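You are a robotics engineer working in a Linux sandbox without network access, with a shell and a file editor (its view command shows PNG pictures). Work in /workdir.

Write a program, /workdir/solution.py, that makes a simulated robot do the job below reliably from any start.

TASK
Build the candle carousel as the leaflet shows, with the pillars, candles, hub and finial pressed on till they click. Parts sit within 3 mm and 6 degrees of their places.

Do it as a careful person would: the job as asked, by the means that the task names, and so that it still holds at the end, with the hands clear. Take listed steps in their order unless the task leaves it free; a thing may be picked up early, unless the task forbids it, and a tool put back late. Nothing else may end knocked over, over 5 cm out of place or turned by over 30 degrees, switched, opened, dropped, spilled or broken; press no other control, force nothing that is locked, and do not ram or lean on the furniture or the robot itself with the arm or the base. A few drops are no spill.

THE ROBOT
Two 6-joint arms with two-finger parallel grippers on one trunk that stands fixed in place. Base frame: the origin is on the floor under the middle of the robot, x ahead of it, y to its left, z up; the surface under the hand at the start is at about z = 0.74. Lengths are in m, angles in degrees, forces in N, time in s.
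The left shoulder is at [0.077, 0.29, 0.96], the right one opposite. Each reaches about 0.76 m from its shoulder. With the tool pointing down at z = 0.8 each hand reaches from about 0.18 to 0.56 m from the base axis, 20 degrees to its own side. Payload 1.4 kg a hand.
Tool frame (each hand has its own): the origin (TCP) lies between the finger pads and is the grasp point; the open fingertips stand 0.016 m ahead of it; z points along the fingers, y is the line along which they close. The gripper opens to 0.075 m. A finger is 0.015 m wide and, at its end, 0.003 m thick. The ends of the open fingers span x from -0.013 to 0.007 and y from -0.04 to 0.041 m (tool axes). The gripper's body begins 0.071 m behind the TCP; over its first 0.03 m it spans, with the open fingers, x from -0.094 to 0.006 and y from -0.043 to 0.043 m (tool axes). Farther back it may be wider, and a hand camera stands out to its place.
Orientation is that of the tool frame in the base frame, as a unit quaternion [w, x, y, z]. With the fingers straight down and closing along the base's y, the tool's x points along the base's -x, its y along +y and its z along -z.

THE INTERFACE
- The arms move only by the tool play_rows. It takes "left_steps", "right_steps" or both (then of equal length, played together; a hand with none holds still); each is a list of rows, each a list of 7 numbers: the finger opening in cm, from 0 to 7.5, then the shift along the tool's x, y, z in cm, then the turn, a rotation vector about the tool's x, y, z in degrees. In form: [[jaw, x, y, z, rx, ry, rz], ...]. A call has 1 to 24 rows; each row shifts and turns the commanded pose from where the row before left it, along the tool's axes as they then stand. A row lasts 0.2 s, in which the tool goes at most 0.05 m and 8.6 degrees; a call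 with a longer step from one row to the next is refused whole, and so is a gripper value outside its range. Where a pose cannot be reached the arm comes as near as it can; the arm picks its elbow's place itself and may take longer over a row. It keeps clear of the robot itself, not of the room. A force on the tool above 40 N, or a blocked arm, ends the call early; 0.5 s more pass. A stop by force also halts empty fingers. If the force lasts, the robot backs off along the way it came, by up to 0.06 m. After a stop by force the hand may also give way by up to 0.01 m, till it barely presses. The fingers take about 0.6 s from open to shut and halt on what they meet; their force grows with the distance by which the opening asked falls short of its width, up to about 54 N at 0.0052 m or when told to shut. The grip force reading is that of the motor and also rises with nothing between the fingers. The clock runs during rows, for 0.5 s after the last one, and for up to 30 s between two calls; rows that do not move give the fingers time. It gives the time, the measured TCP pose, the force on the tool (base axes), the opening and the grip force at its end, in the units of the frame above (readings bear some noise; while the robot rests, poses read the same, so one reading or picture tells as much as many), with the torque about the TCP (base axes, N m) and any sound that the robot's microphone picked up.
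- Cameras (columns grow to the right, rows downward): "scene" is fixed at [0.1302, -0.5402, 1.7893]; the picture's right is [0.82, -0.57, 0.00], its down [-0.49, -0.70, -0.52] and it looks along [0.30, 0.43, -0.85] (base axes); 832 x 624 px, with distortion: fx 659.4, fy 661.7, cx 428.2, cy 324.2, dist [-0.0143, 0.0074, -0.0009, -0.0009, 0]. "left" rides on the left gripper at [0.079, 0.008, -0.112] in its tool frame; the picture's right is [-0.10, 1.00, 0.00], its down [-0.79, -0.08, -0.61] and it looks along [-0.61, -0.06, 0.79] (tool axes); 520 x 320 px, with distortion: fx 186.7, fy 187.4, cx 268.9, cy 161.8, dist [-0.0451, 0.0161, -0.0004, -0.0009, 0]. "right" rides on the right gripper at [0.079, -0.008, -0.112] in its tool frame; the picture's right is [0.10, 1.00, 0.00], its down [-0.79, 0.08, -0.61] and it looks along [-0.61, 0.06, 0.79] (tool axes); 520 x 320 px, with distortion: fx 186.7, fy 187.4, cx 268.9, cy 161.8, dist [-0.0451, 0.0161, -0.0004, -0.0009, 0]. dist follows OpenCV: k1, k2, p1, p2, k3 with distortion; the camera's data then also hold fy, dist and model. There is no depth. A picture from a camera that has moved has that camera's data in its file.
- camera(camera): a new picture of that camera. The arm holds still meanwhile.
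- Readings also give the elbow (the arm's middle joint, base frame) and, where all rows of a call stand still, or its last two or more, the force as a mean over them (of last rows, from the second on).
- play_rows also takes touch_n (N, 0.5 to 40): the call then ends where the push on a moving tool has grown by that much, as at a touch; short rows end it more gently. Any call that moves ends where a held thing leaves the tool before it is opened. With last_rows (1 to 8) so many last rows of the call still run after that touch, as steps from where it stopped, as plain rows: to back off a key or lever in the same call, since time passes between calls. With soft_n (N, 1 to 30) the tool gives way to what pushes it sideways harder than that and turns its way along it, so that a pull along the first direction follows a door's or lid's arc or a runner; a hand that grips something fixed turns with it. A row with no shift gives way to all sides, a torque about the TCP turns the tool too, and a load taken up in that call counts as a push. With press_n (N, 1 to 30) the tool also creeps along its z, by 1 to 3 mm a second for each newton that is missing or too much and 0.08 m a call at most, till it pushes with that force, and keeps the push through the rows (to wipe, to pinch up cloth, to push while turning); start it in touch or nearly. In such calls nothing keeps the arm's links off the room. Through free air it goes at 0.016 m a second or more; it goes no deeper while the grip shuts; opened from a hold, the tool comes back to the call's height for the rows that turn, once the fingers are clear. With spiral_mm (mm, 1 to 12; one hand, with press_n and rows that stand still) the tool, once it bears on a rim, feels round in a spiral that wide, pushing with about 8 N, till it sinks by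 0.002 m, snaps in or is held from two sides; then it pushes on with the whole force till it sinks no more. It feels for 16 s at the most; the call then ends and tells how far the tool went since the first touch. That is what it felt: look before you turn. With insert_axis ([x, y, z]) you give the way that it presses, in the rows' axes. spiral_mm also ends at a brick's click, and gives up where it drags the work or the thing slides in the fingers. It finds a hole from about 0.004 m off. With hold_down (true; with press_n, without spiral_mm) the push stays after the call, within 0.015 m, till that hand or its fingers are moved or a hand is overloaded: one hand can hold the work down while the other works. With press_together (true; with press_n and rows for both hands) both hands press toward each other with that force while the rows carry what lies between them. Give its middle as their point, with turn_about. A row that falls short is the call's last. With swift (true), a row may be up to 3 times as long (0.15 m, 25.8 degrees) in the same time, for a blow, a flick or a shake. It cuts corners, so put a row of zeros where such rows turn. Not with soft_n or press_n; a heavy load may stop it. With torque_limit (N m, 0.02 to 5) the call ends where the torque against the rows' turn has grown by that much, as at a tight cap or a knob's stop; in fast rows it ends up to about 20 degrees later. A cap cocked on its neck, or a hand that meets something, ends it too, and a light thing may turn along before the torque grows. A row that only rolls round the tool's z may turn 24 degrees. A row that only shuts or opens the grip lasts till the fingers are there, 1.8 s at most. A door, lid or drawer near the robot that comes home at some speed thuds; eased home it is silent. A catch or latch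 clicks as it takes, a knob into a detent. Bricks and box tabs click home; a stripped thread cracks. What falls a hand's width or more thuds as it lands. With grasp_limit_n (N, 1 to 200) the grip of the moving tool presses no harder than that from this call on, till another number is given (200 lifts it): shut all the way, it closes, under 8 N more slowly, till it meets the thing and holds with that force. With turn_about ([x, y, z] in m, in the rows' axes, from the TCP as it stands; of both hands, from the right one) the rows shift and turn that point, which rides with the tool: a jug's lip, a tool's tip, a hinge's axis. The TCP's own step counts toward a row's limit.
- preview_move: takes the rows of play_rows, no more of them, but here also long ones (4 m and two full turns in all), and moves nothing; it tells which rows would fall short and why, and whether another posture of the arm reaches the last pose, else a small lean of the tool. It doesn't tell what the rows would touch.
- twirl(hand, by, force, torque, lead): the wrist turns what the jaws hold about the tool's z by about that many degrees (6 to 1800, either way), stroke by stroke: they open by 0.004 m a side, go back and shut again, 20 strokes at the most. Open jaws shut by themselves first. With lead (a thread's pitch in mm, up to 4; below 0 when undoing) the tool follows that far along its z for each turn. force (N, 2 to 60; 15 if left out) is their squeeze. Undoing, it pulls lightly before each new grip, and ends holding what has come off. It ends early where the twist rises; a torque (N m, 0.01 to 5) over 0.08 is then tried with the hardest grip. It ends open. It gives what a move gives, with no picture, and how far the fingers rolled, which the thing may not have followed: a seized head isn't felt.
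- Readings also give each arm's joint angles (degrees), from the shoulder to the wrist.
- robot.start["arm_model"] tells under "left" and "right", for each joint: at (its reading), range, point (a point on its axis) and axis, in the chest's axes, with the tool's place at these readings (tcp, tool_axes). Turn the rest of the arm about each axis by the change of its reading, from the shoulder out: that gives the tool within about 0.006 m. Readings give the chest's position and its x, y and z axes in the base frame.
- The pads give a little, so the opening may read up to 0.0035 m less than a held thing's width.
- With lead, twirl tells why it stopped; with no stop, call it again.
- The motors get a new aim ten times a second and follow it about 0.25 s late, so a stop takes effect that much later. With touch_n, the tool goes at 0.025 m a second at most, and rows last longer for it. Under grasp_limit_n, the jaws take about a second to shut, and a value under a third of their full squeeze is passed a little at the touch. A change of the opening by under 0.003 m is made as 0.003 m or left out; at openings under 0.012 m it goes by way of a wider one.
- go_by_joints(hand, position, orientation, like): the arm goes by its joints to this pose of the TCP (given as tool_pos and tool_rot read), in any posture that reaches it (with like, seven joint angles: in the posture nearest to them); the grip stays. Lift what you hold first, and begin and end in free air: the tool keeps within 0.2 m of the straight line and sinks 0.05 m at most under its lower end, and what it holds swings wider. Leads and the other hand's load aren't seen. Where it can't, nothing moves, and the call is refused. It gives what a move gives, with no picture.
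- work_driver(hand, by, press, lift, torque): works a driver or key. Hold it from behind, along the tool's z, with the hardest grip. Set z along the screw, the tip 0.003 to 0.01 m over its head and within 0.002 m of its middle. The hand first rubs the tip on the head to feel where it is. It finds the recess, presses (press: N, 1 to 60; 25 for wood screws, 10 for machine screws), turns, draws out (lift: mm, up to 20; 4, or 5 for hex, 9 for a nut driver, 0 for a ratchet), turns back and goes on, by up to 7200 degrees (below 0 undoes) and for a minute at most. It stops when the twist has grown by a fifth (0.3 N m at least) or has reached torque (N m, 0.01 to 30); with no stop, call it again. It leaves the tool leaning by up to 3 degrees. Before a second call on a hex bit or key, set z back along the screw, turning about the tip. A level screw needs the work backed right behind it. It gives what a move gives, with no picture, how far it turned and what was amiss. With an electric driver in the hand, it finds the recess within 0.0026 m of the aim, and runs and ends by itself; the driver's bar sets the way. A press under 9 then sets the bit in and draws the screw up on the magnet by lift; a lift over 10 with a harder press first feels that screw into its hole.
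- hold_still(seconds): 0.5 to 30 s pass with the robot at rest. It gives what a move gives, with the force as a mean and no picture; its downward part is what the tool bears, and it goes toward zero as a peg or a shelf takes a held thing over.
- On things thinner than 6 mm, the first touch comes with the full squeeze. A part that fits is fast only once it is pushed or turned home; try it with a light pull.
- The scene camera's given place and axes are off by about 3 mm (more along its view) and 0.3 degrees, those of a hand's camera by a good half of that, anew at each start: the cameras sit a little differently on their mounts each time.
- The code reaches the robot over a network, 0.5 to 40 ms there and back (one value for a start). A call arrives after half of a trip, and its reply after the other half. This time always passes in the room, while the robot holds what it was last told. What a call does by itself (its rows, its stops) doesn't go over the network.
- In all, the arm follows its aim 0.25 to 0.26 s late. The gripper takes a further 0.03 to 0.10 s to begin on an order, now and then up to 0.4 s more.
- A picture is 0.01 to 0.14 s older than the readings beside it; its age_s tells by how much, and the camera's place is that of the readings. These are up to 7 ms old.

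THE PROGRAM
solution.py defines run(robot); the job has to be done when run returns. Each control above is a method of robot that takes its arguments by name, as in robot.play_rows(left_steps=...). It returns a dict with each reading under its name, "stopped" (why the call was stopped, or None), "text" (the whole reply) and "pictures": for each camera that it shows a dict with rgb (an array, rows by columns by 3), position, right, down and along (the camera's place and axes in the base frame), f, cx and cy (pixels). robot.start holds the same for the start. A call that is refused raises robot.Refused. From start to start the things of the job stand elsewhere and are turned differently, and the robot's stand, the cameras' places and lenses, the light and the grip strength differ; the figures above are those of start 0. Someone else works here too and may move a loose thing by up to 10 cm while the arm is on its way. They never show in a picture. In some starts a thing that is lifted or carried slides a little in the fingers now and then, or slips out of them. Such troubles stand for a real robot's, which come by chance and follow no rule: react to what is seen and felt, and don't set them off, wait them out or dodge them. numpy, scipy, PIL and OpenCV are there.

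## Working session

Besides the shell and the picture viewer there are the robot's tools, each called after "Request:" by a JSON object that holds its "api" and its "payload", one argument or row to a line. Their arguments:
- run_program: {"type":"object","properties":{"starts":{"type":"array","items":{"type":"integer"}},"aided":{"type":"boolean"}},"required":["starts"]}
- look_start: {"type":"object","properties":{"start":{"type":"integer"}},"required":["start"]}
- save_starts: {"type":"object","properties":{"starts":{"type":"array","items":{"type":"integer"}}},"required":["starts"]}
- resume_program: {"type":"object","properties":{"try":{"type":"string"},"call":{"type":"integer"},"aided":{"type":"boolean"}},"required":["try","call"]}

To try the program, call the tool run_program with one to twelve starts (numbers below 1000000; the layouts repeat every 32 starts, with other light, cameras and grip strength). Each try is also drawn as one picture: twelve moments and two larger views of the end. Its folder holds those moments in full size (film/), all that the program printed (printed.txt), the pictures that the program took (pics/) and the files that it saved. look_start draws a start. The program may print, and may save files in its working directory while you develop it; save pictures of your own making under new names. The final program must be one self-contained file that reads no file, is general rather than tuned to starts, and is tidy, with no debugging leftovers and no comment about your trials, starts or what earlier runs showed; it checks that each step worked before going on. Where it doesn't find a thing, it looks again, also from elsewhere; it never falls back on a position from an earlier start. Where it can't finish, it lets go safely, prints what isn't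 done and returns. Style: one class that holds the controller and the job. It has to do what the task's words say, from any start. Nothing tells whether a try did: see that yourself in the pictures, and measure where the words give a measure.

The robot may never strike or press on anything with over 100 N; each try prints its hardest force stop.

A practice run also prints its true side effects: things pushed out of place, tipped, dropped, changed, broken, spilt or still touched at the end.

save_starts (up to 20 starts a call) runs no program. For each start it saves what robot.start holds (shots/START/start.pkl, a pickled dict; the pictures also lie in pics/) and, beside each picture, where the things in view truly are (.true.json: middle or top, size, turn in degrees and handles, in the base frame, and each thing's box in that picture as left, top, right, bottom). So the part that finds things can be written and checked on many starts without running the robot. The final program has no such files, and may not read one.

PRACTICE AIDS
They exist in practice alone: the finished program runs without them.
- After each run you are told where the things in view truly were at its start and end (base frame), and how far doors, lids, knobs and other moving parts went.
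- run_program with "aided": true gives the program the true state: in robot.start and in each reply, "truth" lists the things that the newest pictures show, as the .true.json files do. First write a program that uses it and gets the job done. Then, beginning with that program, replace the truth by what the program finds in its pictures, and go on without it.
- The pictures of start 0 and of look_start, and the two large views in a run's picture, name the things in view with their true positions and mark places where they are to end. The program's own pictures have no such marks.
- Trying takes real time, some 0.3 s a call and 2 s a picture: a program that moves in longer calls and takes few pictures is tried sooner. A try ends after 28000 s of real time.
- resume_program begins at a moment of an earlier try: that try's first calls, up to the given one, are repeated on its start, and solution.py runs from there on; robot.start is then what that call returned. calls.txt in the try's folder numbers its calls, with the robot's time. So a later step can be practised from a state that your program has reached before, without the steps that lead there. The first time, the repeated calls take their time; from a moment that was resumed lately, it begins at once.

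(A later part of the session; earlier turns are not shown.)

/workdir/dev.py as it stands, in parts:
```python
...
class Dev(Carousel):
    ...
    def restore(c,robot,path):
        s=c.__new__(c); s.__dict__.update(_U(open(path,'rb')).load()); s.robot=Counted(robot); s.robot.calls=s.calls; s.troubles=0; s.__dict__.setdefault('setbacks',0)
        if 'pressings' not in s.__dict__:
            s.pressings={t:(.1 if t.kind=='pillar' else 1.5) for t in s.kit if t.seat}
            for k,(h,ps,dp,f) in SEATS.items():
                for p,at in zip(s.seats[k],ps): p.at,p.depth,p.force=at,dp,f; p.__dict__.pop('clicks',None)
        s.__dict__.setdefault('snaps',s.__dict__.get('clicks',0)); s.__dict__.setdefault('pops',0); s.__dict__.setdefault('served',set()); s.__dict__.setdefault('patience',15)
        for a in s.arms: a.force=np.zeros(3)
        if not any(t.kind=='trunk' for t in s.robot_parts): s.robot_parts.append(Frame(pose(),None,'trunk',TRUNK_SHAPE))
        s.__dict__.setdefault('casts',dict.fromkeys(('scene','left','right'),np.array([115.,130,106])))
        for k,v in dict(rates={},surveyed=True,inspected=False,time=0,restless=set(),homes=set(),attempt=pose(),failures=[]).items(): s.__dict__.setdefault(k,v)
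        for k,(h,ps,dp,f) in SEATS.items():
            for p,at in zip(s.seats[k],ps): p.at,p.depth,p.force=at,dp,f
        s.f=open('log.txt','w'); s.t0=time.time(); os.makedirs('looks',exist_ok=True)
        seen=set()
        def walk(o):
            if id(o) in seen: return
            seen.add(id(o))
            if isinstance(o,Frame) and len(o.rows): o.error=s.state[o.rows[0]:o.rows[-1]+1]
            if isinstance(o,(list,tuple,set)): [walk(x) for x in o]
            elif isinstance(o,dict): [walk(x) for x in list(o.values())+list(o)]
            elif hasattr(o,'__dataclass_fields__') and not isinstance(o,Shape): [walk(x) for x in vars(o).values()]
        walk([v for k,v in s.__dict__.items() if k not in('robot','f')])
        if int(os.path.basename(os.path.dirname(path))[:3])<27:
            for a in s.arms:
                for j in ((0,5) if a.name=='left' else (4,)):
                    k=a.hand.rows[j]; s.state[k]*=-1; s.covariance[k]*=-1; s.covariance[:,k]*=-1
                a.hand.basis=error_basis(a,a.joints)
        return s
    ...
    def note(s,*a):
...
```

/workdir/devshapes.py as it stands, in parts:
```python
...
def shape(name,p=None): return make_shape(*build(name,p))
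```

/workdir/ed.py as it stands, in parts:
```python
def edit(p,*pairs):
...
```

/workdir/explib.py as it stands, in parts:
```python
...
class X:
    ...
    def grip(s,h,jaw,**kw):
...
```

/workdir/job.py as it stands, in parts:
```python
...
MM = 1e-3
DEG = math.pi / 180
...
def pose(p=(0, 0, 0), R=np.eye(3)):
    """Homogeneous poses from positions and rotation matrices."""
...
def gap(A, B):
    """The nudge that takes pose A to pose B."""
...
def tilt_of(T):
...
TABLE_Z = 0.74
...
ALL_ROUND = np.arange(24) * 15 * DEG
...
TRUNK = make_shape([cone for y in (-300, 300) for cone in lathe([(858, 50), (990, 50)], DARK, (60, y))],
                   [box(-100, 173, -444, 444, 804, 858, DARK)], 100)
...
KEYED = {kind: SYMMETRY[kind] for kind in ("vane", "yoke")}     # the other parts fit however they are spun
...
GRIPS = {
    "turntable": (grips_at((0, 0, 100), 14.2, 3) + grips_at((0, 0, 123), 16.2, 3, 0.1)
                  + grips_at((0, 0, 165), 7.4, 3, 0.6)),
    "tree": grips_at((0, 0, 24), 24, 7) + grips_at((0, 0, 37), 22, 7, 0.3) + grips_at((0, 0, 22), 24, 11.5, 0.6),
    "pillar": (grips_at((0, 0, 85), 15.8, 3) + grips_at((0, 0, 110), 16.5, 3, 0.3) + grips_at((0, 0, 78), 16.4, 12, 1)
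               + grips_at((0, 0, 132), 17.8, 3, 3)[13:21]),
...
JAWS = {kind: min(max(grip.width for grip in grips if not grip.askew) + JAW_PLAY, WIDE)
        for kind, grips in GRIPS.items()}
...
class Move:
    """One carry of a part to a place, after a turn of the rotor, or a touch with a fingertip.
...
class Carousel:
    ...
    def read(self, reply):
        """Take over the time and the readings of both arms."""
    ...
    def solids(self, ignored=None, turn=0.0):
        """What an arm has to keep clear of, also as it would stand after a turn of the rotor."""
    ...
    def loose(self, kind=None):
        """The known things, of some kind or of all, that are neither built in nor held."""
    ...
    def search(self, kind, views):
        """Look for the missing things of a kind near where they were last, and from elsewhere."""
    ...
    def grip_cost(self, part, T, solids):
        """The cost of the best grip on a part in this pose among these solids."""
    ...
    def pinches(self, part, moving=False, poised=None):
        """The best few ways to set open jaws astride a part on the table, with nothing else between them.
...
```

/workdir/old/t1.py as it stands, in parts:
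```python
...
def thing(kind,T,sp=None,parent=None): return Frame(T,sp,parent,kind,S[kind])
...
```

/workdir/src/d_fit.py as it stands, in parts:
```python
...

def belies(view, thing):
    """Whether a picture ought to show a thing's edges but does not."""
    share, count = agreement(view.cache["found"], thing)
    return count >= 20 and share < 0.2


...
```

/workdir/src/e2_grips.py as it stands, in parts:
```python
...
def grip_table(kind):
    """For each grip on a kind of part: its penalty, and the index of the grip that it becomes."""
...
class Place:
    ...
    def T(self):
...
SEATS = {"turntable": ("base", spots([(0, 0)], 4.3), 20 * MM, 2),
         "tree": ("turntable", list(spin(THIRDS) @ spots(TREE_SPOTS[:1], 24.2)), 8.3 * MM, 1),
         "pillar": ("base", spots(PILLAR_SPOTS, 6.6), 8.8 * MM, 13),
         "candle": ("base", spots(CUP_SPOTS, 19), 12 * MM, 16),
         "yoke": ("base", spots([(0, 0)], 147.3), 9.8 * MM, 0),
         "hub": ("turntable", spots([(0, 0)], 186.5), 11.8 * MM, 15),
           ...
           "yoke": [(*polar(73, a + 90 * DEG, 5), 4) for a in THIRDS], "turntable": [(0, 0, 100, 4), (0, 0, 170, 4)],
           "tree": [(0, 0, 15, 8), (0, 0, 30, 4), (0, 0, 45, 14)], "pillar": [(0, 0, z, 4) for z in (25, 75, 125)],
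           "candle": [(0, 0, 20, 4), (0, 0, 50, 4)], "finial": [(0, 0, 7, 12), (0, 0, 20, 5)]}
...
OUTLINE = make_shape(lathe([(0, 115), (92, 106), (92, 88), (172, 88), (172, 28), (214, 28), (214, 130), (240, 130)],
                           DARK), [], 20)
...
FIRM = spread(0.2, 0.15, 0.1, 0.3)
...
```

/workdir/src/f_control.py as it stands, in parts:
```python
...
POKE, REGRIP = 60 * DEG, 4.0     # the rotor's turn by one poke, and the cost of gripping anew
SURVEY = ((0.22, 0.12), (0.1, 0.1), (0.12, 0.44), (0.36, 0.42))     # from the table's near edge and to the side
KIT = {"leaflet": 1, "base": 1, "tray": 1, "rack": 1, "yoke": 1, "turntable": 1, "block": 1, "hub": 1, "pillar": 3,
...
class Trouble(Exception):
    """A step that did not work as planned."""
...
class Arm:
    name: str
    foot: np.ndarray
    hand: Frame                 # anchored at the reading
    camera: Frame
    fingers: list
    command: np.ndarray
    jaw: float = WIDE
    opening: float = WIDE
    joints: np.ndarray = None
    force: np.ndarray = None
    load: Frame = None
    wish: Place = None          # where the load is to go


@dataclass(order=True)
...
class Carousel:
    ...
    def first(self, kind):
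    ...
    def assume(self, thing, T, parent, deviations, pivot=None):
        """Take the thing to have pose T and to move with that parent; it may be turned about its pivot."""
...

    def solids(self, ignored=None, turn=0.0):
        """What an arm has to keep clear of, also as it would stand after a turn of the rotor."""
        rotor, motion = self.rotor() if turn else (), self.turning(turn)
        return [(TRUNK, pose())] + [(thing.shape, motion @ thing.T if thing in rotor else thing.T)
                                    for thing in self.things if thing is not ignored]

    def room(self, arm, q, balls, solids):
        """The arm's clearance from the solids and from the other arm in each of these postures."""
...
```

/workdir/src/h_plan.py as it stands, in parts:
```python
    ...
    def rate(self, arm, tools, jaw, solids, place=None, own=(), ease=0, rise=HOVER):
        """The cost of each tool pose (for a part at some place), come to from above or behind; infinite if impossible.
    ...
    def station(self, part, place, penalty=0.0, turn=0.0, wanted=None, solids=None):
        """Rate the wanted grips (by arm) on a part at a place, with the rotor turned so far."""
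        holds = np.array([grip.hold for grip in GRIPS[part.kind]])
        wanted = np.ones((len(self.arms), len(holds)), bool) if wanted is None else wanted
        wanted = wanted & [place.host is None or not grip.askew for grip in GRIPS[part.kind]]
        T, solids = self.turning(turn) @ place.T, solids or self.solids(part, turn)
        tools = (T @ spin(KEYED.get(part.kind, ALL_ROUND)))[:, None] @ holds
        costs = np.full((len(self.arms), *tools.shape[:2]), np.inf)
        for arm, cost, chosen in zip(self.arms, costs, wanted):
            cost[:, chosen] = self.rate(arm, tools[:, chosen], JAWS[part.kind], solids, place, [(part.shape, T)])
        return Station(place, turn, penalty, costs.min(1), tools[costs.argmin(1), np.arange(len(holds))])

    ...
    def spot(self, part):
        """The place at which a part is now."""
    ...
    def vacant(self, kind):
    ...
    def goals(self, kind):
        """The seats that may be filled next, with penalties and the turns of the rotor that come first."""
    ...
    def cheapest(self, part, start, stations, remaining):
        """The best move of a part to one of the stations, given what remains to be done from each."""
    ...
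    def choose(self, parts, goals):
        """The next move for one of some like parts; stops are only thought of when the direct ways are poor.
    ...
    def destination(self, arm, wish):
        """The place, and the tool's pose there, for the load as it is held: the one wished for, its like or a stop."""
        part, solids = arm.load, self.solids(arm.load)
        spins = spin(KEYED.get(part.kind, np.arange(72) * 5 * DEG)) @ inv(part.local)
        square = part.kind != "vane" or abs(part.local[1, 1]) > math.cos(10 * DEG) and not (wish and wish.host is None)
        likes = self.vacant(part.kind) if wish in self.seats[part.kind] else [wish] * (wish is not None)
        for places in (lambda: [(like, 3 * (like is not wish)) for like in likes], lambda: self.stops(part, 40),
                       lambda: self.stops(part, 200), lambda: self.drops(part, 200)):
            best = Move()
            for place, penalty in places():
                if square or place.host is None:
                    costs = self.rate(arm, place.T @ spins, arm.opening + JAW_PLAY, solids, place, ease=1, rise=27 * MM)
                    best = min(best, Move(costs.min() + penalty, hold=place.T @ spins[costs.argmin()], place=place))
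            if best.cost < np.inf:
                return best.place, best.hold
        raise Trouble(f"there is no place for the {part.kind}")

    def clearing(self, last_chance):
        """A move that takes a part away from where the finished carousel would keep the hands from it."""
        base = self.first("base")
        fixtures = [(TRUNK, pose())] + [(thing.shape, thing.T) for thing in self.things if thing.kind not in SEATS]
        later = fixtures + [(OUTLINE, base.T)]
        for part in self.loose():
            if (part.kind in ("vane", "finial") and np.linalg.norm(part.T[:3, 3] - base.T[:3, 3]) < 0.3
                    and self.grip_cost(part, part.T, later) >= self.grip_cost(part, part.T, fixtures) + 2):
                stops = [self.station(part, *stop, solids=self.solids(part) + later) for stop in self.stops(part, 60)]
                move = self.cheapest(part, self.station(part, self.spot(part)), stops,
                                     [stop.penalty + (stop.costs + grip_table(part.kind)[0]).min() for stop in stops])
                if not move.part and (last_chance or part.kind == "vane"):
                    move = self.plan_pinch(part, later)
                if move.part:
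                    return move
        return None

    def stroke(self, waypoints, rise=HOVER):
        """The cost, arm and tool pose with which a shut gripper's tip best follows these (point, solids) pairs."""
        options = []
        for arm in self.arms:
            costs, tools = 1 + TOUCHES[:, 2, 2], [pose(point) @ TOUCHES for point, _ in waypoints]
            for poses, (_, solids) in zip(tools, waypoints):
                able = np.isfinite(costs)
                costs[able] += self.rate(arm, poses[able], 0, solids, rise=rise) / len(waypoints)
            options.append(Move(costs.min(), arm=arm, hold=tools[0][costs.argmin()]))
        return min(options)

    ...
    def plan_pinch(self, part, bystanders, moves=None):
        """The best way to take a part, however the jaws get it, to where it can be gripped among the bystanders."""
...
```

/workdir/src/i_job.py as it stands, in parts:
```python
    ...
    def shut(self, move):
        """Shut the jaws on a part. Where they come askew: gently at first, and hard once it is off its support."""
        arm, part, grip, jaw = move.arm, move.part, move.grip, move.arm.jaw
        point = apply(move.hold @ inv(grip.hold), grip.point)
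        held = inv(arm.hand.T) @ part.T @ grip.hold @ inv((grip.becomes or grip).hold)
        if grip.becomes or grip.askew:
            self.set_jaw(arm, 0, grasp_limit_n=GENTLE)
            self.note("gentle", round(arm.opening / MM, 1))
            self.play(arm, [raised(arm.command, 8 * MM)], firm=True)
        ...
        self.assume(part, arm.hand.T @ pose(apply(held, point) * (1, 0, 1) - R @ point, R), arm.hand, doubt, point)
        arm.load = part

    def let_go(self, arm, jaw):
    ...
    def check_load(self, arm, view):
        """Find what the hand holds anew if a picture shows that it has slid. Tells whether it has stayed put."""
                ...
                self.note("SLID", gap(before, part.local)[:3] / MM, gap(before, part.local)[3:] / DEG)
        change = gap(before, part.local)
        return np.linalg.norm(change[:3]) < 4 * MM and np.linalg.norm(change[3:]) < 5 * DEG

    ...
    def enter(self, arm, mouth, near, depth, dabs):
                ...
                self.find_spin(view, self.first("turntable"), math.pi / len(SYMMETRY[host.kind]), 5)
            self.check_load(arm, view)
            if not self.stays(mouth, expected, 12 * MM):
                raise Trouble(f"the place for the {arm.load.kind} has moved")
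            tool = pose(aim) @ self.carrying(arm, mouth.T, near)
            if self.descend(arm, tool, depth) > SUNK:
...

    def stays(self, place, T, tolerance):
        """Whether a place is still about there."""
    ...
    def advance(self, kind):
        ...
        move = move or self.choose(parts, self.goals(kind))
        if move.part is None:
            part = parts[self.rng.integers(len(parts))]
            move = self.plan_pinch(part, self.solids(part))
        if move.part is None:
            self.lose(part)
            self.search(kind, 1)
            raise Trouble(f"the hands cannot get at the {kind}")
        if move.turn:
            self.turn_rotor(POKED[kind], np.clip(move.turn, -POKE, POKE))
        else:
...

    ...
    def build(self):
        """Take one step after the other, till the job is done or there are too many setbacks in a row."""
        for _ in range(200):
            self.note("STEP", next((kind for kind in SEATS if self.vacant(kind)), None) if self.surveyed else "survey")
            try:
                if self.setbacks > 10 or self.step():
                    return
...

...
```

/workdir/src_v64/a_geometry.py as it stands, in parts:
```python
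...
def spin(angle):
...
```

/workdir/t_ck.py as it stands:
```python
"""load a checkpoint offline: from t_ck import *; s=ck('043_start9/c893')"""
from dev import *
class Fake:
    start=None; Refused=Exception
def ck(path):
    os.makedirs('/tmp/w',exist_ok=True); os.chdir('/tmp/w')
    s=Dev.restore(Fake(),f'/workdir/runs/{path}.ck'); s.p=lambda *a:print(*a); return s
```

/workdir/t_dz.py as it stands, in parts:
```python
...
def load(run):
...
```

View /workdir/v/m.png

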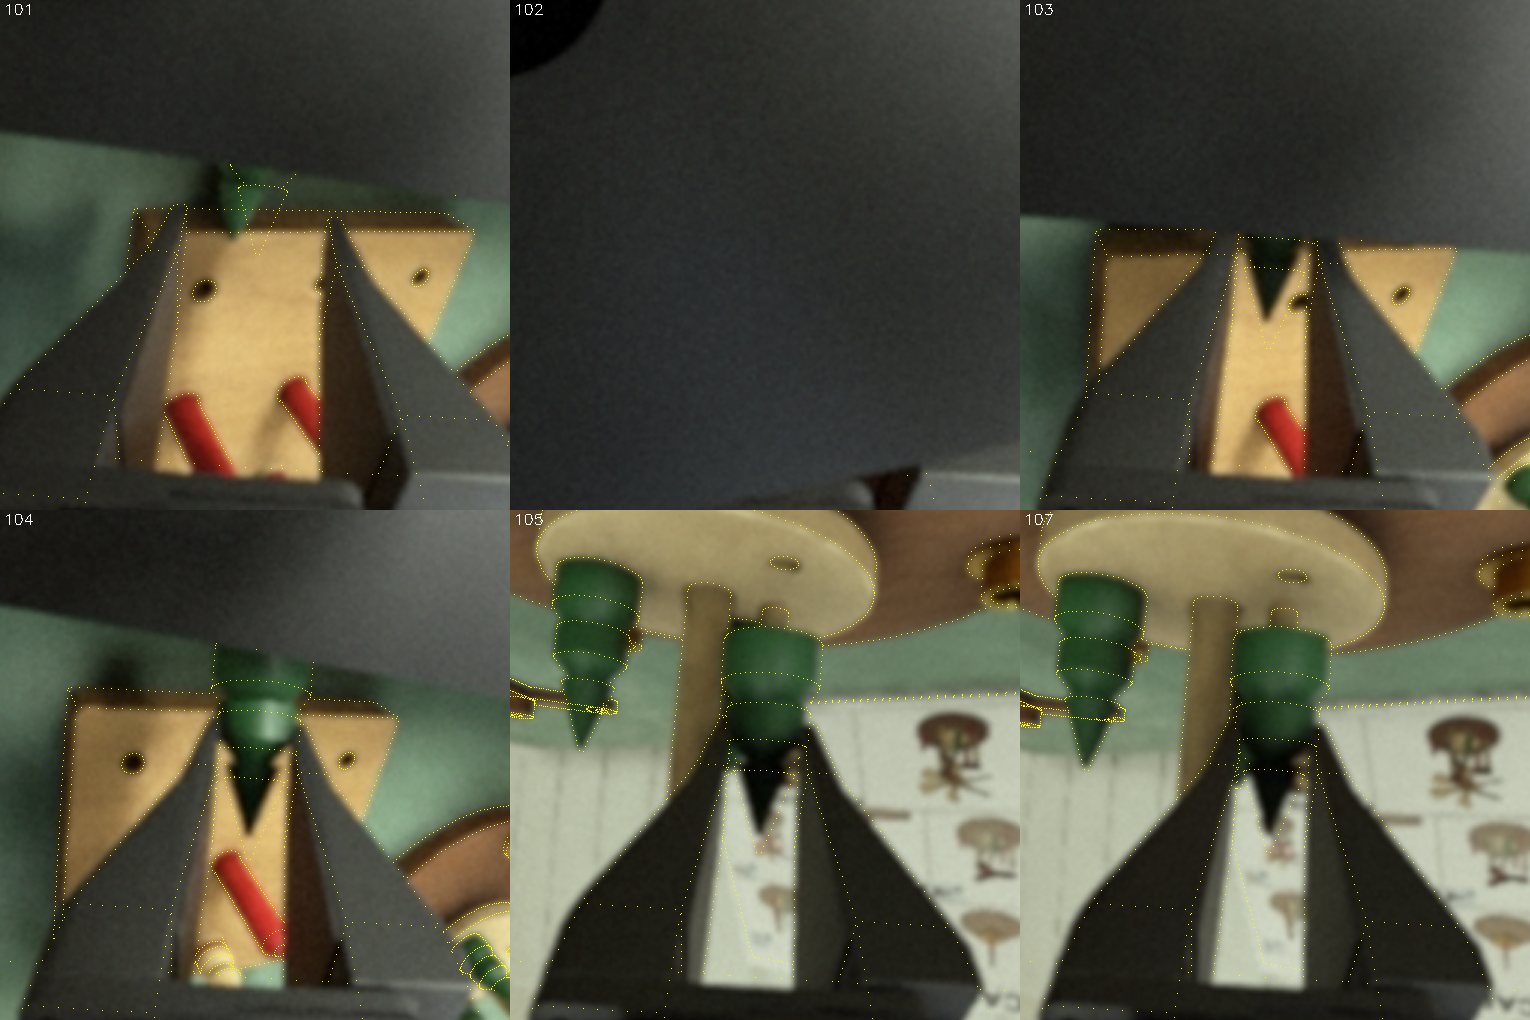

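```bash
cd /workdir && cat > t_load.py <<'E'
import glob,re,sys,collections
rows=[]
for f in sorted(glob.glob('runs/05[0-9]_*/log.txt')+glob.glob('runs/06*/log.txt')):
    L=open(f).read().split('\n'); kind=None; last=None
    for i,l in enumerate(L):
        m=re.search(r'MOVE (\w+)',l)
        if m: kind=m[1]
        m=re.search(r'    load ([\d.]+)/(\d+)',l)
        if m: last=(float(m[1]),int(m[2]))
        if ' SLID [' in l: last=(9,0)
        m=re.search(r'    down (\d+) (.*)',l)
        if m and last:
            z=[float(t.split(',')[2].split('/')[0]) for t in m[2].split()]
            rows.append((kind,last,min(z) if z else 9,f,i))
for kind in ('turntable','tree','pillar','candle','yoke','hub','vane','finial'):
    out=[]
    for lo,hi in ((0,.2),(.2,.3),(.3,.4),(.4,.5),(.5,1.1),(8,10)):
        r=[x for x in rows if x[0]==kind and lo<=x[1][0]<hi and (x[1][1]>=30 or lo==8)]
        out.append('%.1f: %d/%d'%(lo,sum(x[2]<-4.5 for x in r),len(r)))
    print(kind,' | '.join(out))
c=collections.Counter((x[0],x[3].split('/')[1],x[2]<-4.5) for x in rows if x[1][0]<.3 and x[1][1]>=30)
print(sorted(c.items()))
E
python3 t_load.py
```

```text
turntable 0.0: 0/0 | 0.2: 0/0 | 0.3: 0/0 | 0.4: 0/0 | 0.5: 69/84 | 8.0: 1/2
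tree 0.0: 0/1 | 0.2: 0/9 | 0.3: 8/11 | 0.4: 31/36 | 0.5: 136/153 | 8.0: 0/0
pillar 0.0: 0/0 | 0.2: 0/0 | 0.3: 0/0 | 0.4: 1/1 | 0.5: 160/196 | 8.0: 0/0
candle 0.0: 0/0 | 0.2: 0/0 | 0.3: 0/0 | 0.4: 4/5 | 0.5: 144/295 | 8.0: 0/0
yoke 0.0: 0/0 | 0.2: 0/0 | 0.3: 0/0 | 0.4: 0/0 | 0.5: 100/115 | 8.0: 0/0
hub 0.0: 0/0 | 0.2: 0/0 | 0.3: 0/0 | 0.4: 2/2 | 0.5: 48/48 | 8.0: 0/0
vane 0.0: 1/1 | 0.2: 0/0 | 0.3: 0/0 | 0.4: 2/4 | 0.5: 282/449 | 8.0: 0/0
finial 0.0: 0/0 | 0.2: 0/0 | 0.3: 0/0 | 0.4: 1/1 | 0.5: 33/47 | 8.0: 0/0
[(('tree', '069_start213', False), 4), (('tree', '069_start245', False), 6), (('vane', '050_start27', True), 1)]
```

```bash
cd /workdir && cat > t_pin.py <<'E'
import glob,re,sys,collections
c=collections.defaultdict(list)
for f in sorted(glob.glob('runs/05[0-9]_*/log.txt')+glob.glob('runs/06*/log.txt')):
    L=open(f).read().split('\n'); key=None
    for l in L:
        m=re.search(r'MOVE (\w+).* grip \[([^\]]*)\].*askew turns 0\.0',l)
        if 'MOVE' in l: key=(m[1],' '.join(m[2].split())) if m else None; g=None
        m=re.search(r'gentle ([\d.-]+)',l)
        if m: g=m[1]
        m=re.search(r' shut ([\d.-]+)',l)
        if m and key: c[key].append(f'{g}>{m[1]}'); key=None
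        if 'kept' in l and key: c[key].append('kept'); key=None
for k,v in sorted(c.items()): print(k,v)
E
python3 t_pin.py; sed -n 256,264p runs/069_start309/log.txt | cut -c1-200;  sed -n 280,290p runs/069_start309/log.txt | cut -c1-400; grep -n '"tree"' src/b2_parts.py; grep -n -A3 '"rack"' src/b2_parts.py | head
```

```text
('tree', '0. 0. 30.') ['21.1>20.6', '21.0>20.4', '21.4>20.4', '18.2>0.0', '24.7>24.0', '21.3>20.5', 'kept', 'kept']
('tree', '0. 0. 45.') ['0.0>0.0', '0.0>0.0', '0.6>0.6', '0.0>0.0', '0.0>0.0', '0.0>0.0', '0.0>0.0', '0.0>0.0', '18.2>0.0', '0.0>0.0', '0.0>0.0', '0.0>0.0', 'kept', '0.0>0.0']
('turntable', '0. 0. 170.') ['7.3>7.3']
('vane', '22. 0. 5.4') ['9.9>9.7', '13.6>9.0', '0.0>0.0', '0.0>0.0', '0.0>0.0', '9.8>9.1', '9.7>8.9', '9.4>9.0', '13.7>9.0', '13.3>12.9', '13.7>12.9', '9.5>9.1', '9.7>9.0', '13.7>13.3', '13.3>9.0', '13.3>12.9', '9.7>9.0', '9.4>9.0', '9.5>9.2', '9.6>9.1', '9.7>8.8', '47.0>46.6', '9.4>8.8', '9.8>9.0', '10.2>9.6']
('vane', '66. 0. 5.4') ['37.4>36.4', '36.6>35.7']
('vane', '7. 0. 5.4') ['0.2>0.2', '0.0>0.0', '9.5>9.0', '0.0>0.0', '9.7>9.0', '0.0>0.0', '0.0>0.0', '10.2>9.6', '9.7>8.9', '9.7>9.2', '13.5>8.9', 'kept', '9.5>8.7', '13.5>8.9', '9.9>9.7', '9.7>9.0', '10.3>9.9', '0.0>0.0', '9.5>9.1', '10.6>9.9', '9.6>9.0', '9.9>9.0', '13.7>8.9', '13.8>13.2', '14.6>13.3']
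('yoke', '-63.2 -36.5 5.') ['27.1>26.1']
[355]    MOVE tree right cost 11.9 from [ 167.5 -277.9  746.9] to ('table', array([540.1,  30. , 755.3])) grip [ 0.  0. 45.] [ 0.8 -0.3 -0.5] askew turns 0.045 [ 0.4  0.9 -0. ]
[367] LOOK 73 right moved [ 0.2 -0.2  0.   0.1 -0.1 -0.1] 0.45s 
[367]    DOUBT pillar 0.60/17 -0.01 0.08 [ 348.7 -275.5  749.4]
[367]    DOUBT tree 0.14/14 0.09 0.45 [ 167.4 -277.9  746.9]
[367]    confirm tree 0.14/14 True [-0.1  0.  -0. ] [ 0.   0.  -0.1]
[370] LOOK 74 right moved [ 0.1  0.7 -0.   0.   0.1  0.2] 0.55s rack 0.49/113 fing 0.51/70
[374]    gentle 0.0
[376]    shut 0.0 0.0 [-1.6 -1.3  6.6]
[378]    TROUBLE the jaws missed the tree
[396]    MOVE tree right cost 2.9 from [ 167.4 -281.4  747.3] to ('turntable', array([346.4, -15.1, 769.3])) grip [ 0.  0. 37.] [ 0.8  0.  -0.6]    [0. 1. 0.]
[404] LOOK 79 right moved [ 0.9 -0.5  0.3 -0.   0.2 -0.1] 0.53s vane 0.53/34 hub 0.55/97 tree 0.54/36
[404]    DOUBT hub 0.55/97 0.70 1.00 [198.  100.2 739.9]
[404]    DOUBT vane 0.56/48 0.75 0.97 [507.  401.1 751.4]
[404]    DOUBT vane 0.53/34 0.13 0.76 [255.7 284.8 764.9]
[404]    SIGHT vane 0.91 was 0.56 [507.8 398.4 751.8] False [ 0.9 -2.7  0.4]
[404]    DOUBT tree 0.54/36 0.54 0.99 [ 165.  -281.2  745.7]
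[404]    DOUBT finial 0.52/15 0.13 0.81 [260.8 491.6 747.5]
[404]    confirm tree 0.54/36 True [-2.4  0.2 -1.6] [ 1.3  8.1 -3.8]
[404] WHY lowest 45.7 slack [36.6 41.5 38. ] [33.2 38.2 34.8] table [ 2.6 38.4 40. ] [([0.29, -0.228, 0.74], [-2.5, 19.0, 23.2]), ([0.294, -0.28, 0.746], [-5.7, 9.7, 11.0])] [ 199.2 -288.4  766.2] [-0.29, 0.34, -0.9] [-0.02, 0.93, 0.36]
[404]    TROUBLE the tree lies otherwise than expected
35:        "tree": make_shape(lathe([(0, 3.5, BROWN), (8.6, 3.5), (8.6, 12.9), (19.7, 12.9), (26.5, 8.5), (26.5, 10.8),
29:        "rack": make_shape([cone for x, r in ((-55, 4.5), (0, 7.6), (55, 4.5)) for y in RACK_COLUMNS
30-                            for cone in round_hole(19.3, r, (x, y))], [box(-78, 78, -75, 75, 0, 19.3, TAN)], 3),
31-        "block": make_shape(round_hole(28.3, 4.5), [box(-40, 40, -40, 40, 0, 28.3, TAN)], 3),
32-        "tray": make_shape([], [box(-95.5, 95.5, -105.5, 105.5, 0, 6, TAN)] + rails
```

```bash
cd /workdir && export OMP_NUM_THREADS=1 && grep -n CHECKPOINT runs/069_start309/log.txt | sed -n 8,22p | cut -c1-80 && cat > t_blk.py <<'E'
from t_ck import *
for c in sys.argv[1:]:
    s=ck(c); s.p=lambda *a:None; s.setbacks=0; s.failures=[]
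    for part in s.loose('tree'):
        print(c,'tree',part.T[:3,3]/MM,'tilt %.0f'%(tilt_of(part.T)/DEG),'cost',s.grip_cost(part,part.T,s.solids(part)), 'pinch',min(s.pinches(part),default=Move()).cost)
        near=[o for o in s.things if o is not part and np.linalg.norm(o.T[:3,3]-part.T[:3,3])<.22]
        for o in near:
            sol=[(TRUNK,pose())]+[(t.shape,t.T) for t in s.things if t is not part and t is not o]
            print('   without',o.kind,o.T[:3,3]/MM,s.grip_cost(part,part.T,sol))
        sol=[(TRUNK,pose())]+[(t.shape,t.T) for t in s.things if t is not part and t.kind not in('candle','pillar')]
        print('   without all',s.grip_cost(part,part.T,sol), 'no trunk',s.grip_cost(part,part.T,s.solids(part)[1:]))
E
ls runs/069_start309/*.ck | tr '\n' ' '
```

```text
207:[307] CHECKPOINT c196 call 196 real 259 robot 156
238:[342] CHECKPOINT c226 call 226 real 290 robot 178
251:[355] CHECKPOINT c230 call 230 real 304 robot 183
266:[378] CHECKPOINT c243 call 243 real 325 robot 193
276:[396] CHECKPOINT c251 call 251 real 340 robot 202
292:[404] CHECKPOINT c255 call 255 real 352 robot 205
312:[433] CHECKPOINT c270 call 270 real 373 robot 216
327:[453] CHECKPOINT c284 call 284 real 388 robot 224
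339:[458] CHECKPOINT c290 call 290 real 394 robot 227
360:[478] CHECKPOINT c304 call 304 real 410 robot 234
377:[491] CHECKPOINT c308 call 308 real 429 robot 239
399:[514] CHECKPOINT c321 call 321 real 452 robot 247
407:[527] CHECKPOINT c325 call 325 real 469 robot 251
423:[552] CHECKPOINT c338 call 338 real 489 robot 262
436:[558] CHECKPOINT c342 call 342 real 494 robot 265
runs/069_start309/c0.ck runs/069_start309/c131.ck runs/069_start309/c169.ck runs/069_start309/c196.ck runs/069_start309/c226.ck runs/069_start309/c230.ck runs/069_start309/c243.ck runs/069_start309/c25.ck runs/069_start309/c251.ck runs/069_start309/c255.ck runs/069_start309/c270.ck runs/069_start309/c284.ck runs/069_start309/c290.ck runs/069_start309/c304.ck runs/069_start309/c308.ck runs/069_start309/c321.ck runs/069_start309/c325.ck runs/069_start309/c338.ck runs/069_start309/c342.ck runs/069_start309/c346.ck runs/069_start309/c49.ck runs/069_start309/c71.ck runs/069_start309/c94.ck 
```

```bash
cd /workdir && export OMP_NUM_THREADS=1 && python3 t_blk.py 069_start309/c226 069_start309/c255 069_start309/c304 069_start309/c342 2>&1 | grep -v "inf$"
```

```text
069_start309/c226 tree [ 165.3 -279.1  748.9] tilt 72 cost inf pinch 4.610792046566129
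   without all 1.6427117233636483 no trunk 1.0428771656337295
069_start309/c255 tree [ 165.  -281.2  745.7] tilt 68 cost inf pinch 4.115824819974025
   without all 1.9374818451554718 no trunk 1.1821240902175252
069_start309/c304 tree [ 160.1 -298.9  746.4] tilt 60 cost inf pinch 3.966159857041832
   without all 1.1378200446757727 no trunk 0.6439944873344325
069_start309/c342 tree [ 159.2 -298.2  746.9] tilt 60 cost inf pinch 1.7995515328448115
   without all 0.8264503791556381 no trunk 0.6331631235299412
```

```bash
cd /workdir && export OMP_NUM_THREADS=1 && grep -n "self.solids(" src/*.py | grep -v "self.solids(part)\|self.solids()" && python3 - <<'E'
from ed import edit
edit('f_control.py',("    def solids(self, ignored=None, turn=0.0):","    def solids(self, *ignored, turn=0.0):"),
 ("for thing in self.things if thing is not ignored]\n\n    def room","for thing in self.things if thing not in ignored]\n\n    def room"),
 ("    wish: Place = None          # where the load is to go\n","    wish: Place = None          # where the load is to go\n    sure: bool = True           # how the load sits\n"))
edit('e2_grips.py',("(0, 0, 45, 14)]","(0, 0, 37, 6)]"))
edit('d_fit.py',("def belies(view, thing):","def belies(view, thing, least=0.2):"),("count >= 20 and share < 0.2","count >= 20 and share < least"))
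edit('h_plan.py',("self.solids(part, turn)","self.solids(part, turn=turn)"),
 ("        likes = self.vacant(part.kind) if","        likes = self.vacant(part.kind) if"),
 ("                if square or place.host is None:","                if square and arm.sure or place.host is None:"),
 (("    def clearing(self, last_chance):","    def stroke("),'''    def removal(self, part, obstacles):
        """The best move that sets a part down where it can be gripped again despite some more obstacles."""
        stops = [self.station(part, *stop, solids=self.solids(part) + obstacles) for stop in self.stops(part, 60)]
        return self.cheapest(part, self.station(part, self.spot(part)), stops,
                             [stop.penalty + (stop.costs + grip_table(part.kind)[0]).min() for stop in stops])

    def clearing(self, last_chance):
        """A move that takes a part away from where the finished carousel would keep the hands from it."""
        base = self.first("base")
        fixtures = [(TRUNK, pose())] + [(thing.shape, thing.T) for thing in self.things if thing.kind not in SEATS]
        later = fixtures + [(OUTLINE, base.T)]
        for part in self.loose():
            if (part.kind in ("vane", "finial") and np.linalg.norm(part.T[:3, 3] - base.T[:3, 3]) < 0.3
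                    and self.grip_cost(part, part.T, later) >= self.grip_cost(part, part.T, fixtures) + 2):
                move = self.removal(part, later)
                if not move.part and (last_chance or part.kind == "vane"):
                    move = self.plan_pinch(part, later)
                if move.part:
                    return move
        return None

    def unblocking(self, part):
        """A move that takes away one of the loose parts which keep the hands from this one."""
        blockers = [other for other in self.loose() if other.kind in SEATS and other is not part
                    and np.linalg.norm(other.T[:3, 3] - part.T[:3, 3]) < 0.25]
        if self.grip_cost(part, part.T, self.solids(part, *blockers)) > 4:
            return None
        for other in sorted(blockers, key=lambda other: -other.shape.radius):
            if self.grip_cost(part, part.T, self.solids(part, *set(blockers) - {other})) <= 4:
                blockers.remove(other)
        zones = [(OUTLINE, pose((*thing.T[:2, 3], TABLE_Z))) for thing in (part, self.first("base"))]
        move = min((self.removal(other, zones) for other in blockers), default=Move())
        return move if move.part else None

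'''))
edit('i_job.py',("        arm.load = part\n","        arm.load, arm.sure = part, True\n"),
 ("        change = gap(before, part.local)\n","        if view.camera is arm.camera:\n            arm.sure = not belies(view, part, 0.27)\n        change = gap(before, part.local)\n"),
 ("            self.check_load(arm, view)\n            if not self.stays(mouth","            self.check_load(arm, view)\n            if not arm.sure:\n                raise Trouble(f\"it cannot be seen how the {arm.load.kind} sits in the jaws\")\n            if not self.stays(mouth"),
 ("""        if move.part is None:
            part = parts[self.rng.integers(len(parts))]
            move = self.plan_pinch(part, self.solids(part))
        if move.part is None:
""","""        part = parts[self.rng.integers(len(parts))]
        if self.setbacks > (3 if move.part else 0):
            move = self.unblocking(part) or move
        if move.part is None:
            move = self.plan_pinch(part, self.solids(part))
        if move.part is None:
"""),
 ("for _ in range(200):\n            self.note(\"STEP\"","for _ in range(260):\n            self.note(\"STEP\""),("self.setbacks > 10 or","self.setbacks > 20 or"))
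E
python3 build.py; cat > t_blk2.py <<'E'
from t_ck import *
for c in sys.argv[1:]:
    s=ck(c); s.p=lambda *a:None; s.setbacks=1; s.failures=[]
    for part in s.loose('tree'):
      for k in range(4):
        t=time.time(); m=s.unblocking(part)
        print(c,'tree',part.T[:3,3]/MM,m and (m.part.kind,m.part.T[:3,3]/MM,m.cost,m.arm.name,m.place.host and m.place.host.kind,m.place.T[:3,3]/MM,tilt_of(m.place.T)/DEG),'%.1fs'%(time.time()-t))
        if not m: break
        s.assume(m.part,m.place.T,m.place.host,FIRM)
      print('  choose',s.choose([part],s.goals('tree')).cost)
E
python3 t_blk2.py 069_start309/c226 069_start309/c255 069_start309/c304
```

```text
src/f_control.py:275:        solids, start = self.solids(arm.load), arm.hand.T
src/h_plan.py:50:        T, solids = self.turning(turn) @ place.T, solids or self.solids(part, turn)
src/h_plan.py:152:        part, solids = arm.load, self.solids(arm.load)
src/h_plan.py:205:                best = min(best, replace(self.stroke([(self.poke_point(thing, angle - lead), self.solids(turn=angle))
src/i_job.py:326:        poses, solids = (RAKES[:, None] @ spin(np.arange(72) * 5 * DEG)).reshape(-1, 4, 4), self.solids(pillar)
src/i_job.py:406:        self.deliver(arm, self.plan_pinch(vane, self.solids(vane), [move]).place)
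src/i_job.py:480:                option = self.stroke([(point + 4 * MM * Z, self.solids(turn=turn))], 3 * MM)
069_start309/c226 tree [ 165.3 -279.1  748.9] ('pillar', array([ 348.6, -275.5,  749.4]), np.float64(5.840196239954357), 'right', 'rack', array([ 348.6, -275.8,  749.7]), 0.13289302899533306) 13.9s
069_start309/c226 tree [ 165.3 -279.1  748.9] ('pillar', array([ 348.6, -275.8,  749.7]), np.float64(5.838883545800599), 'right', 'rack', array([ 348.6, -275.8,  749.7]), 0.13289302899533306) 13.6s
069_start309/c226 tree [ 165.3 -279.1  748.9] ('pillar', array([ 348.6, -275.8,  749.7]), np.float64(5.838883545800599), 'right', 'rack', array([ 348.6, -275.8,  749.7]), 0.13289302899533306) 14.4s
069_start309/c226 tree [ 165.3 -279.1  748.9] ('pillar', array([ 348.6, -275.8,  749.7]), np.float64(5.838883545800599), 'right', 'rack', array([ 348.6, -275.8,  749.7]), 0.13289302899533306) 11.7s
  choose inf
069_start309/c255 tree [ 165.  -281.2  745.7] ('pillar', array([ 348.8, -275.5,  749.3]), np.float64(5.837324549367862), 'right', 'rack', array([ 348.6, -275.8,  749.6]), 0.187768712058888) 9.4s
069_start309/c255 tree [ 165.  -281.2  745.7] ('pillar', array([ 348.6, -275.8,  749.6]), np.float64(5.836400126674106), 'right', 'rack', array([ 348.6, -275.8,  749.6]), 0.187768712058888) 11.9s
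069_start309/c255 tree [ 165.  -281.2  745.7] ('pillar', array([ 348.6, -275.8,  749.6]), np.float64(5.836400126674106), 'right', 'rack', array([ 348.6, -275.8,  749.6]), 0.187768712058888) 13.9s
069_start309/c255 tree [ 165.  -281.2  745.7] ('pillar', array([ 348.6, -275.8,  749.6]), np.float64(5.836400126674106), 'right', 'rack', array([ 348.6, -275.8,  749.6]), 0.187768712058888) 13.7s
  choose inf
069_start309/c304 tree [ 160.1 -298.9  746.4] ('candle', array([ 285.7, -176.7,  746. ]), np.float64(5.900167085733555), 'right', None, array([ 430.3, -255.9,  740. ]), 0.0) 23.7s
069_start309/c304 tree [ 160.1 -298.9  746.4] ('candle', array([ 294. , -280.2,  745.9]), np.float64(5.924579379584141), 'right', None, array([ 496.6, -367.2,  740. ]), 0.0) 16.8s
069_start309/c304 tree [ 160.1 -298.9  746.4] ('candle', array([ 289.8, -228.4,  745.9]), np.float64(6.358743733071196), 'right', None, array([ 528.3, -219.4,  740. ]), 0.0) 7.7s
069_start309/c304 tree [ 160.1 -298.9  746.4] None 0.5s
  choose 4.769636751512553
```

```bash
cd /workdir && export OMP_NUM_THREADS=1 && python3 - <<'E'
from ed import edit
edit('h_plan.py',
 (("    def removal(self, part, obstacles):","        return self.cheapest(part, self.station(part, self.spot(part)), stops,\n                             [stop.penalty"),'''    def removal(self, part, obstacles, blocked=None):
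        """The best move that sets a part down where more obstacles leave it free, and far from a part it has blocked."""
        stops = [self.station(part, *stop, solids=self.solids(part) + obstacles) for stop in self.stops(part, 60)
                 if blocked is None or np.linalg.norm(gap(blocked.T, stop[0].T)[:2]) > NEAR]
'''),
 (("    def unblocking(self, part):","    def stroke("),'''    def blockers(self, part):
        """The fewest loose parts without which a part could be gripped well."""
        near = [other for other in self.loose() if other.kind in SEATS and other is not part
                and np.linalg.norm(gap(part.T, other.T)[:2]) < NEAR]
        holds = np.array([grip.hold for grip in GRIPS[part.kind] if not grip.askew])
        tools = ((part.T @ spin(KEYED.get(part.kind, ALL_ROUND)))[:, None] @ holds).reshape(-1, 4, 4)
        options, jaw = [(np.inf, [])], JAWS[part.kind]
        for arm in self.arms if near else ():
            costs = self.rate(arm, tools, jaw, self.solids(part, *near), own=[(part.shape, part.T)])
            able, costs = tools[costs < 4], costs[costs < 4]
            hindered = [self.rate(arm, able, jaw, [(other.shape, other.T)]) > costs + 1 for other in near]
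            options += [(cost + 2 * row.sum(), list(itertools.compress(near, row)))
                        for cost, row in zip(costs, np.transpose(hindered))]
        return min(options, key=lambda option: option[0])[1]

    def unblocking(self, part):
        """A move that takes away one of the loose parts which keep the hands from this one."""
        moves = (self.removal(other, [(OUTLINE, self.first("base").T)], part) for other in self.blockers(part))
        return next((move for move in moves if move.part), None)

'''))
edit('f_control.py',("SURVEY = (","NEAR = 0.25                          # how far a part may be from another and still be in a hand's way\nSURVEY = ("))
E
python3 build.py; python3 t_blk2.py 069_start309/c226 069_start309/c255 069_start309/c304  069_start309/c342; sed -n 1,20p src/a_geometry.py | grep import
```

```text
069_start309/c226 tree [ 165.3 -279.1  748.9] ('pillar', array([ 348.6, -275.5,  749.4]), np.float64(11.517381400708631), 'right', None, array([ 550.3, -127.5,  748.9]), 90.0) 4.9s
069_start309/c226 tree [ 165.3 -279.1  748.9] ('candle', array([ 294. , -280.2,  746. ]), np.float64(5.878892762982009), 'right', None, array([ 430.3, -255.9,  740. ]), 0.0) 5.7s
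069_start309/c226 tree [ 165.3 -279.1  748.9] None 0.1s
  choose 3.2726631284928063
069_start309/c255 tree [ 165.  -281.2  745.7] ('candle', array([ 294.1, -280.2,  745.9]), np.float64(5.909220895049408), 'right', None, array([ 430.3, -255.9,  740. ]), 0.0) 7.3s
069_start309/c255 tree [ 165.  -281.2  745.7] ('pillar', array([ 348.8, -275.5,  749.3]), np.float64(11.510281746808497), 'right', None, array([ 550.3, -127.5,  748.9]), 90.0) 5.6s
069_start309/c255 tree [ 165.  -281.2  745.7] None 0.1s
  choose 2.365131289508749
069_start309/c304 tree [ 160.1 -298.9  746.4] ('candle', array([ 285.7, -176.7,  746. ]), np.float64(5.900167085733555), 'right', None, array([ 430.3, -255.9,  740. ]), 0.0) 7.4s
069_start309/c304 tree [ 160.1 -298.9  746.4] ('candle', array([ 289.8, -228.4,  745.9]), np.float64(6.330149336817355), 'right', None, array([ 496.6, -367.2,  740. ]), 0.0) 7.0s
069_start309/c304 tree [ 160.1 -298.9  746.4] ('candle', array([ 294. , -280.2,  745.9]), np.float64(5.958338853187091), 'right', None, array([ 528.3, -219.4,  740. ]), 0.0) 6.7s
069_start309/c304 tree [ 160.1 -298.9  746.4] None 0.2s
  choose 4.769636751512553
069_start309/c342 tree [ 159.2 -298.2  746.9] ('candle', array([ 294.2, -280.5,  745.9]), np.float64(5.909115402131145), 'right', None, array([ 430.3, -255.9,  740. ]), 0.0) 6.7s
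069_start309/c342 tree [ 159.2 -298.2  746.9] ('pillar', array([ 349. , -275.7,  749.5]), np.float64(11.518878631331418), 'right', None, array([ 550.3, -127.5,  748.9]), 90.0) 5.4s
069_start309/c342 tree [ 159.2 -298.2  746.9] None 0.2s
  choose 2.3498942993031973
import functools
import itertools
import math
from dataclasses import dataclass, field, replace
import cv2
import numpy as np
from scipy.spatial import ConvexHull
from scipy.spatial.transform import Rotation
```

```bash
cd /workdir && export OMP_NUM_THREADS=1 && sed -i "s/^MAXTROUBLE,MAXREAL,STOPAT=.*/MAXTROUBLE,MAXREAL,STOPAT=36,3600,()/" dev.py && python3 - <<'E'
s=open('dev.py').read()
s=s.replace("for a in s.arms: a.force=np.zeros(3)","for a in s.arms: a.force=np.zeros(3); a.__dict__.setdefault('sure',True)")
open('dev.py','w').write(s)
E
cp sol_dev.py solution.py; cp -r src src_v70; timeout 500 python3 t_mock.py 3 2>&1 | tail -5; python3 finalize.py
```

```text
Not done: 1 x turntable not built in, 3 x tree not built in, 3 x pillar not built in, 3 x candle not built in, 1 x yoke not built in, 1 x hub not built in, 6 x vane not built in, 1 x finial not built in
3 2 8.2
unused names []
2724 lines; over 120: 1 over 130: 0
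```

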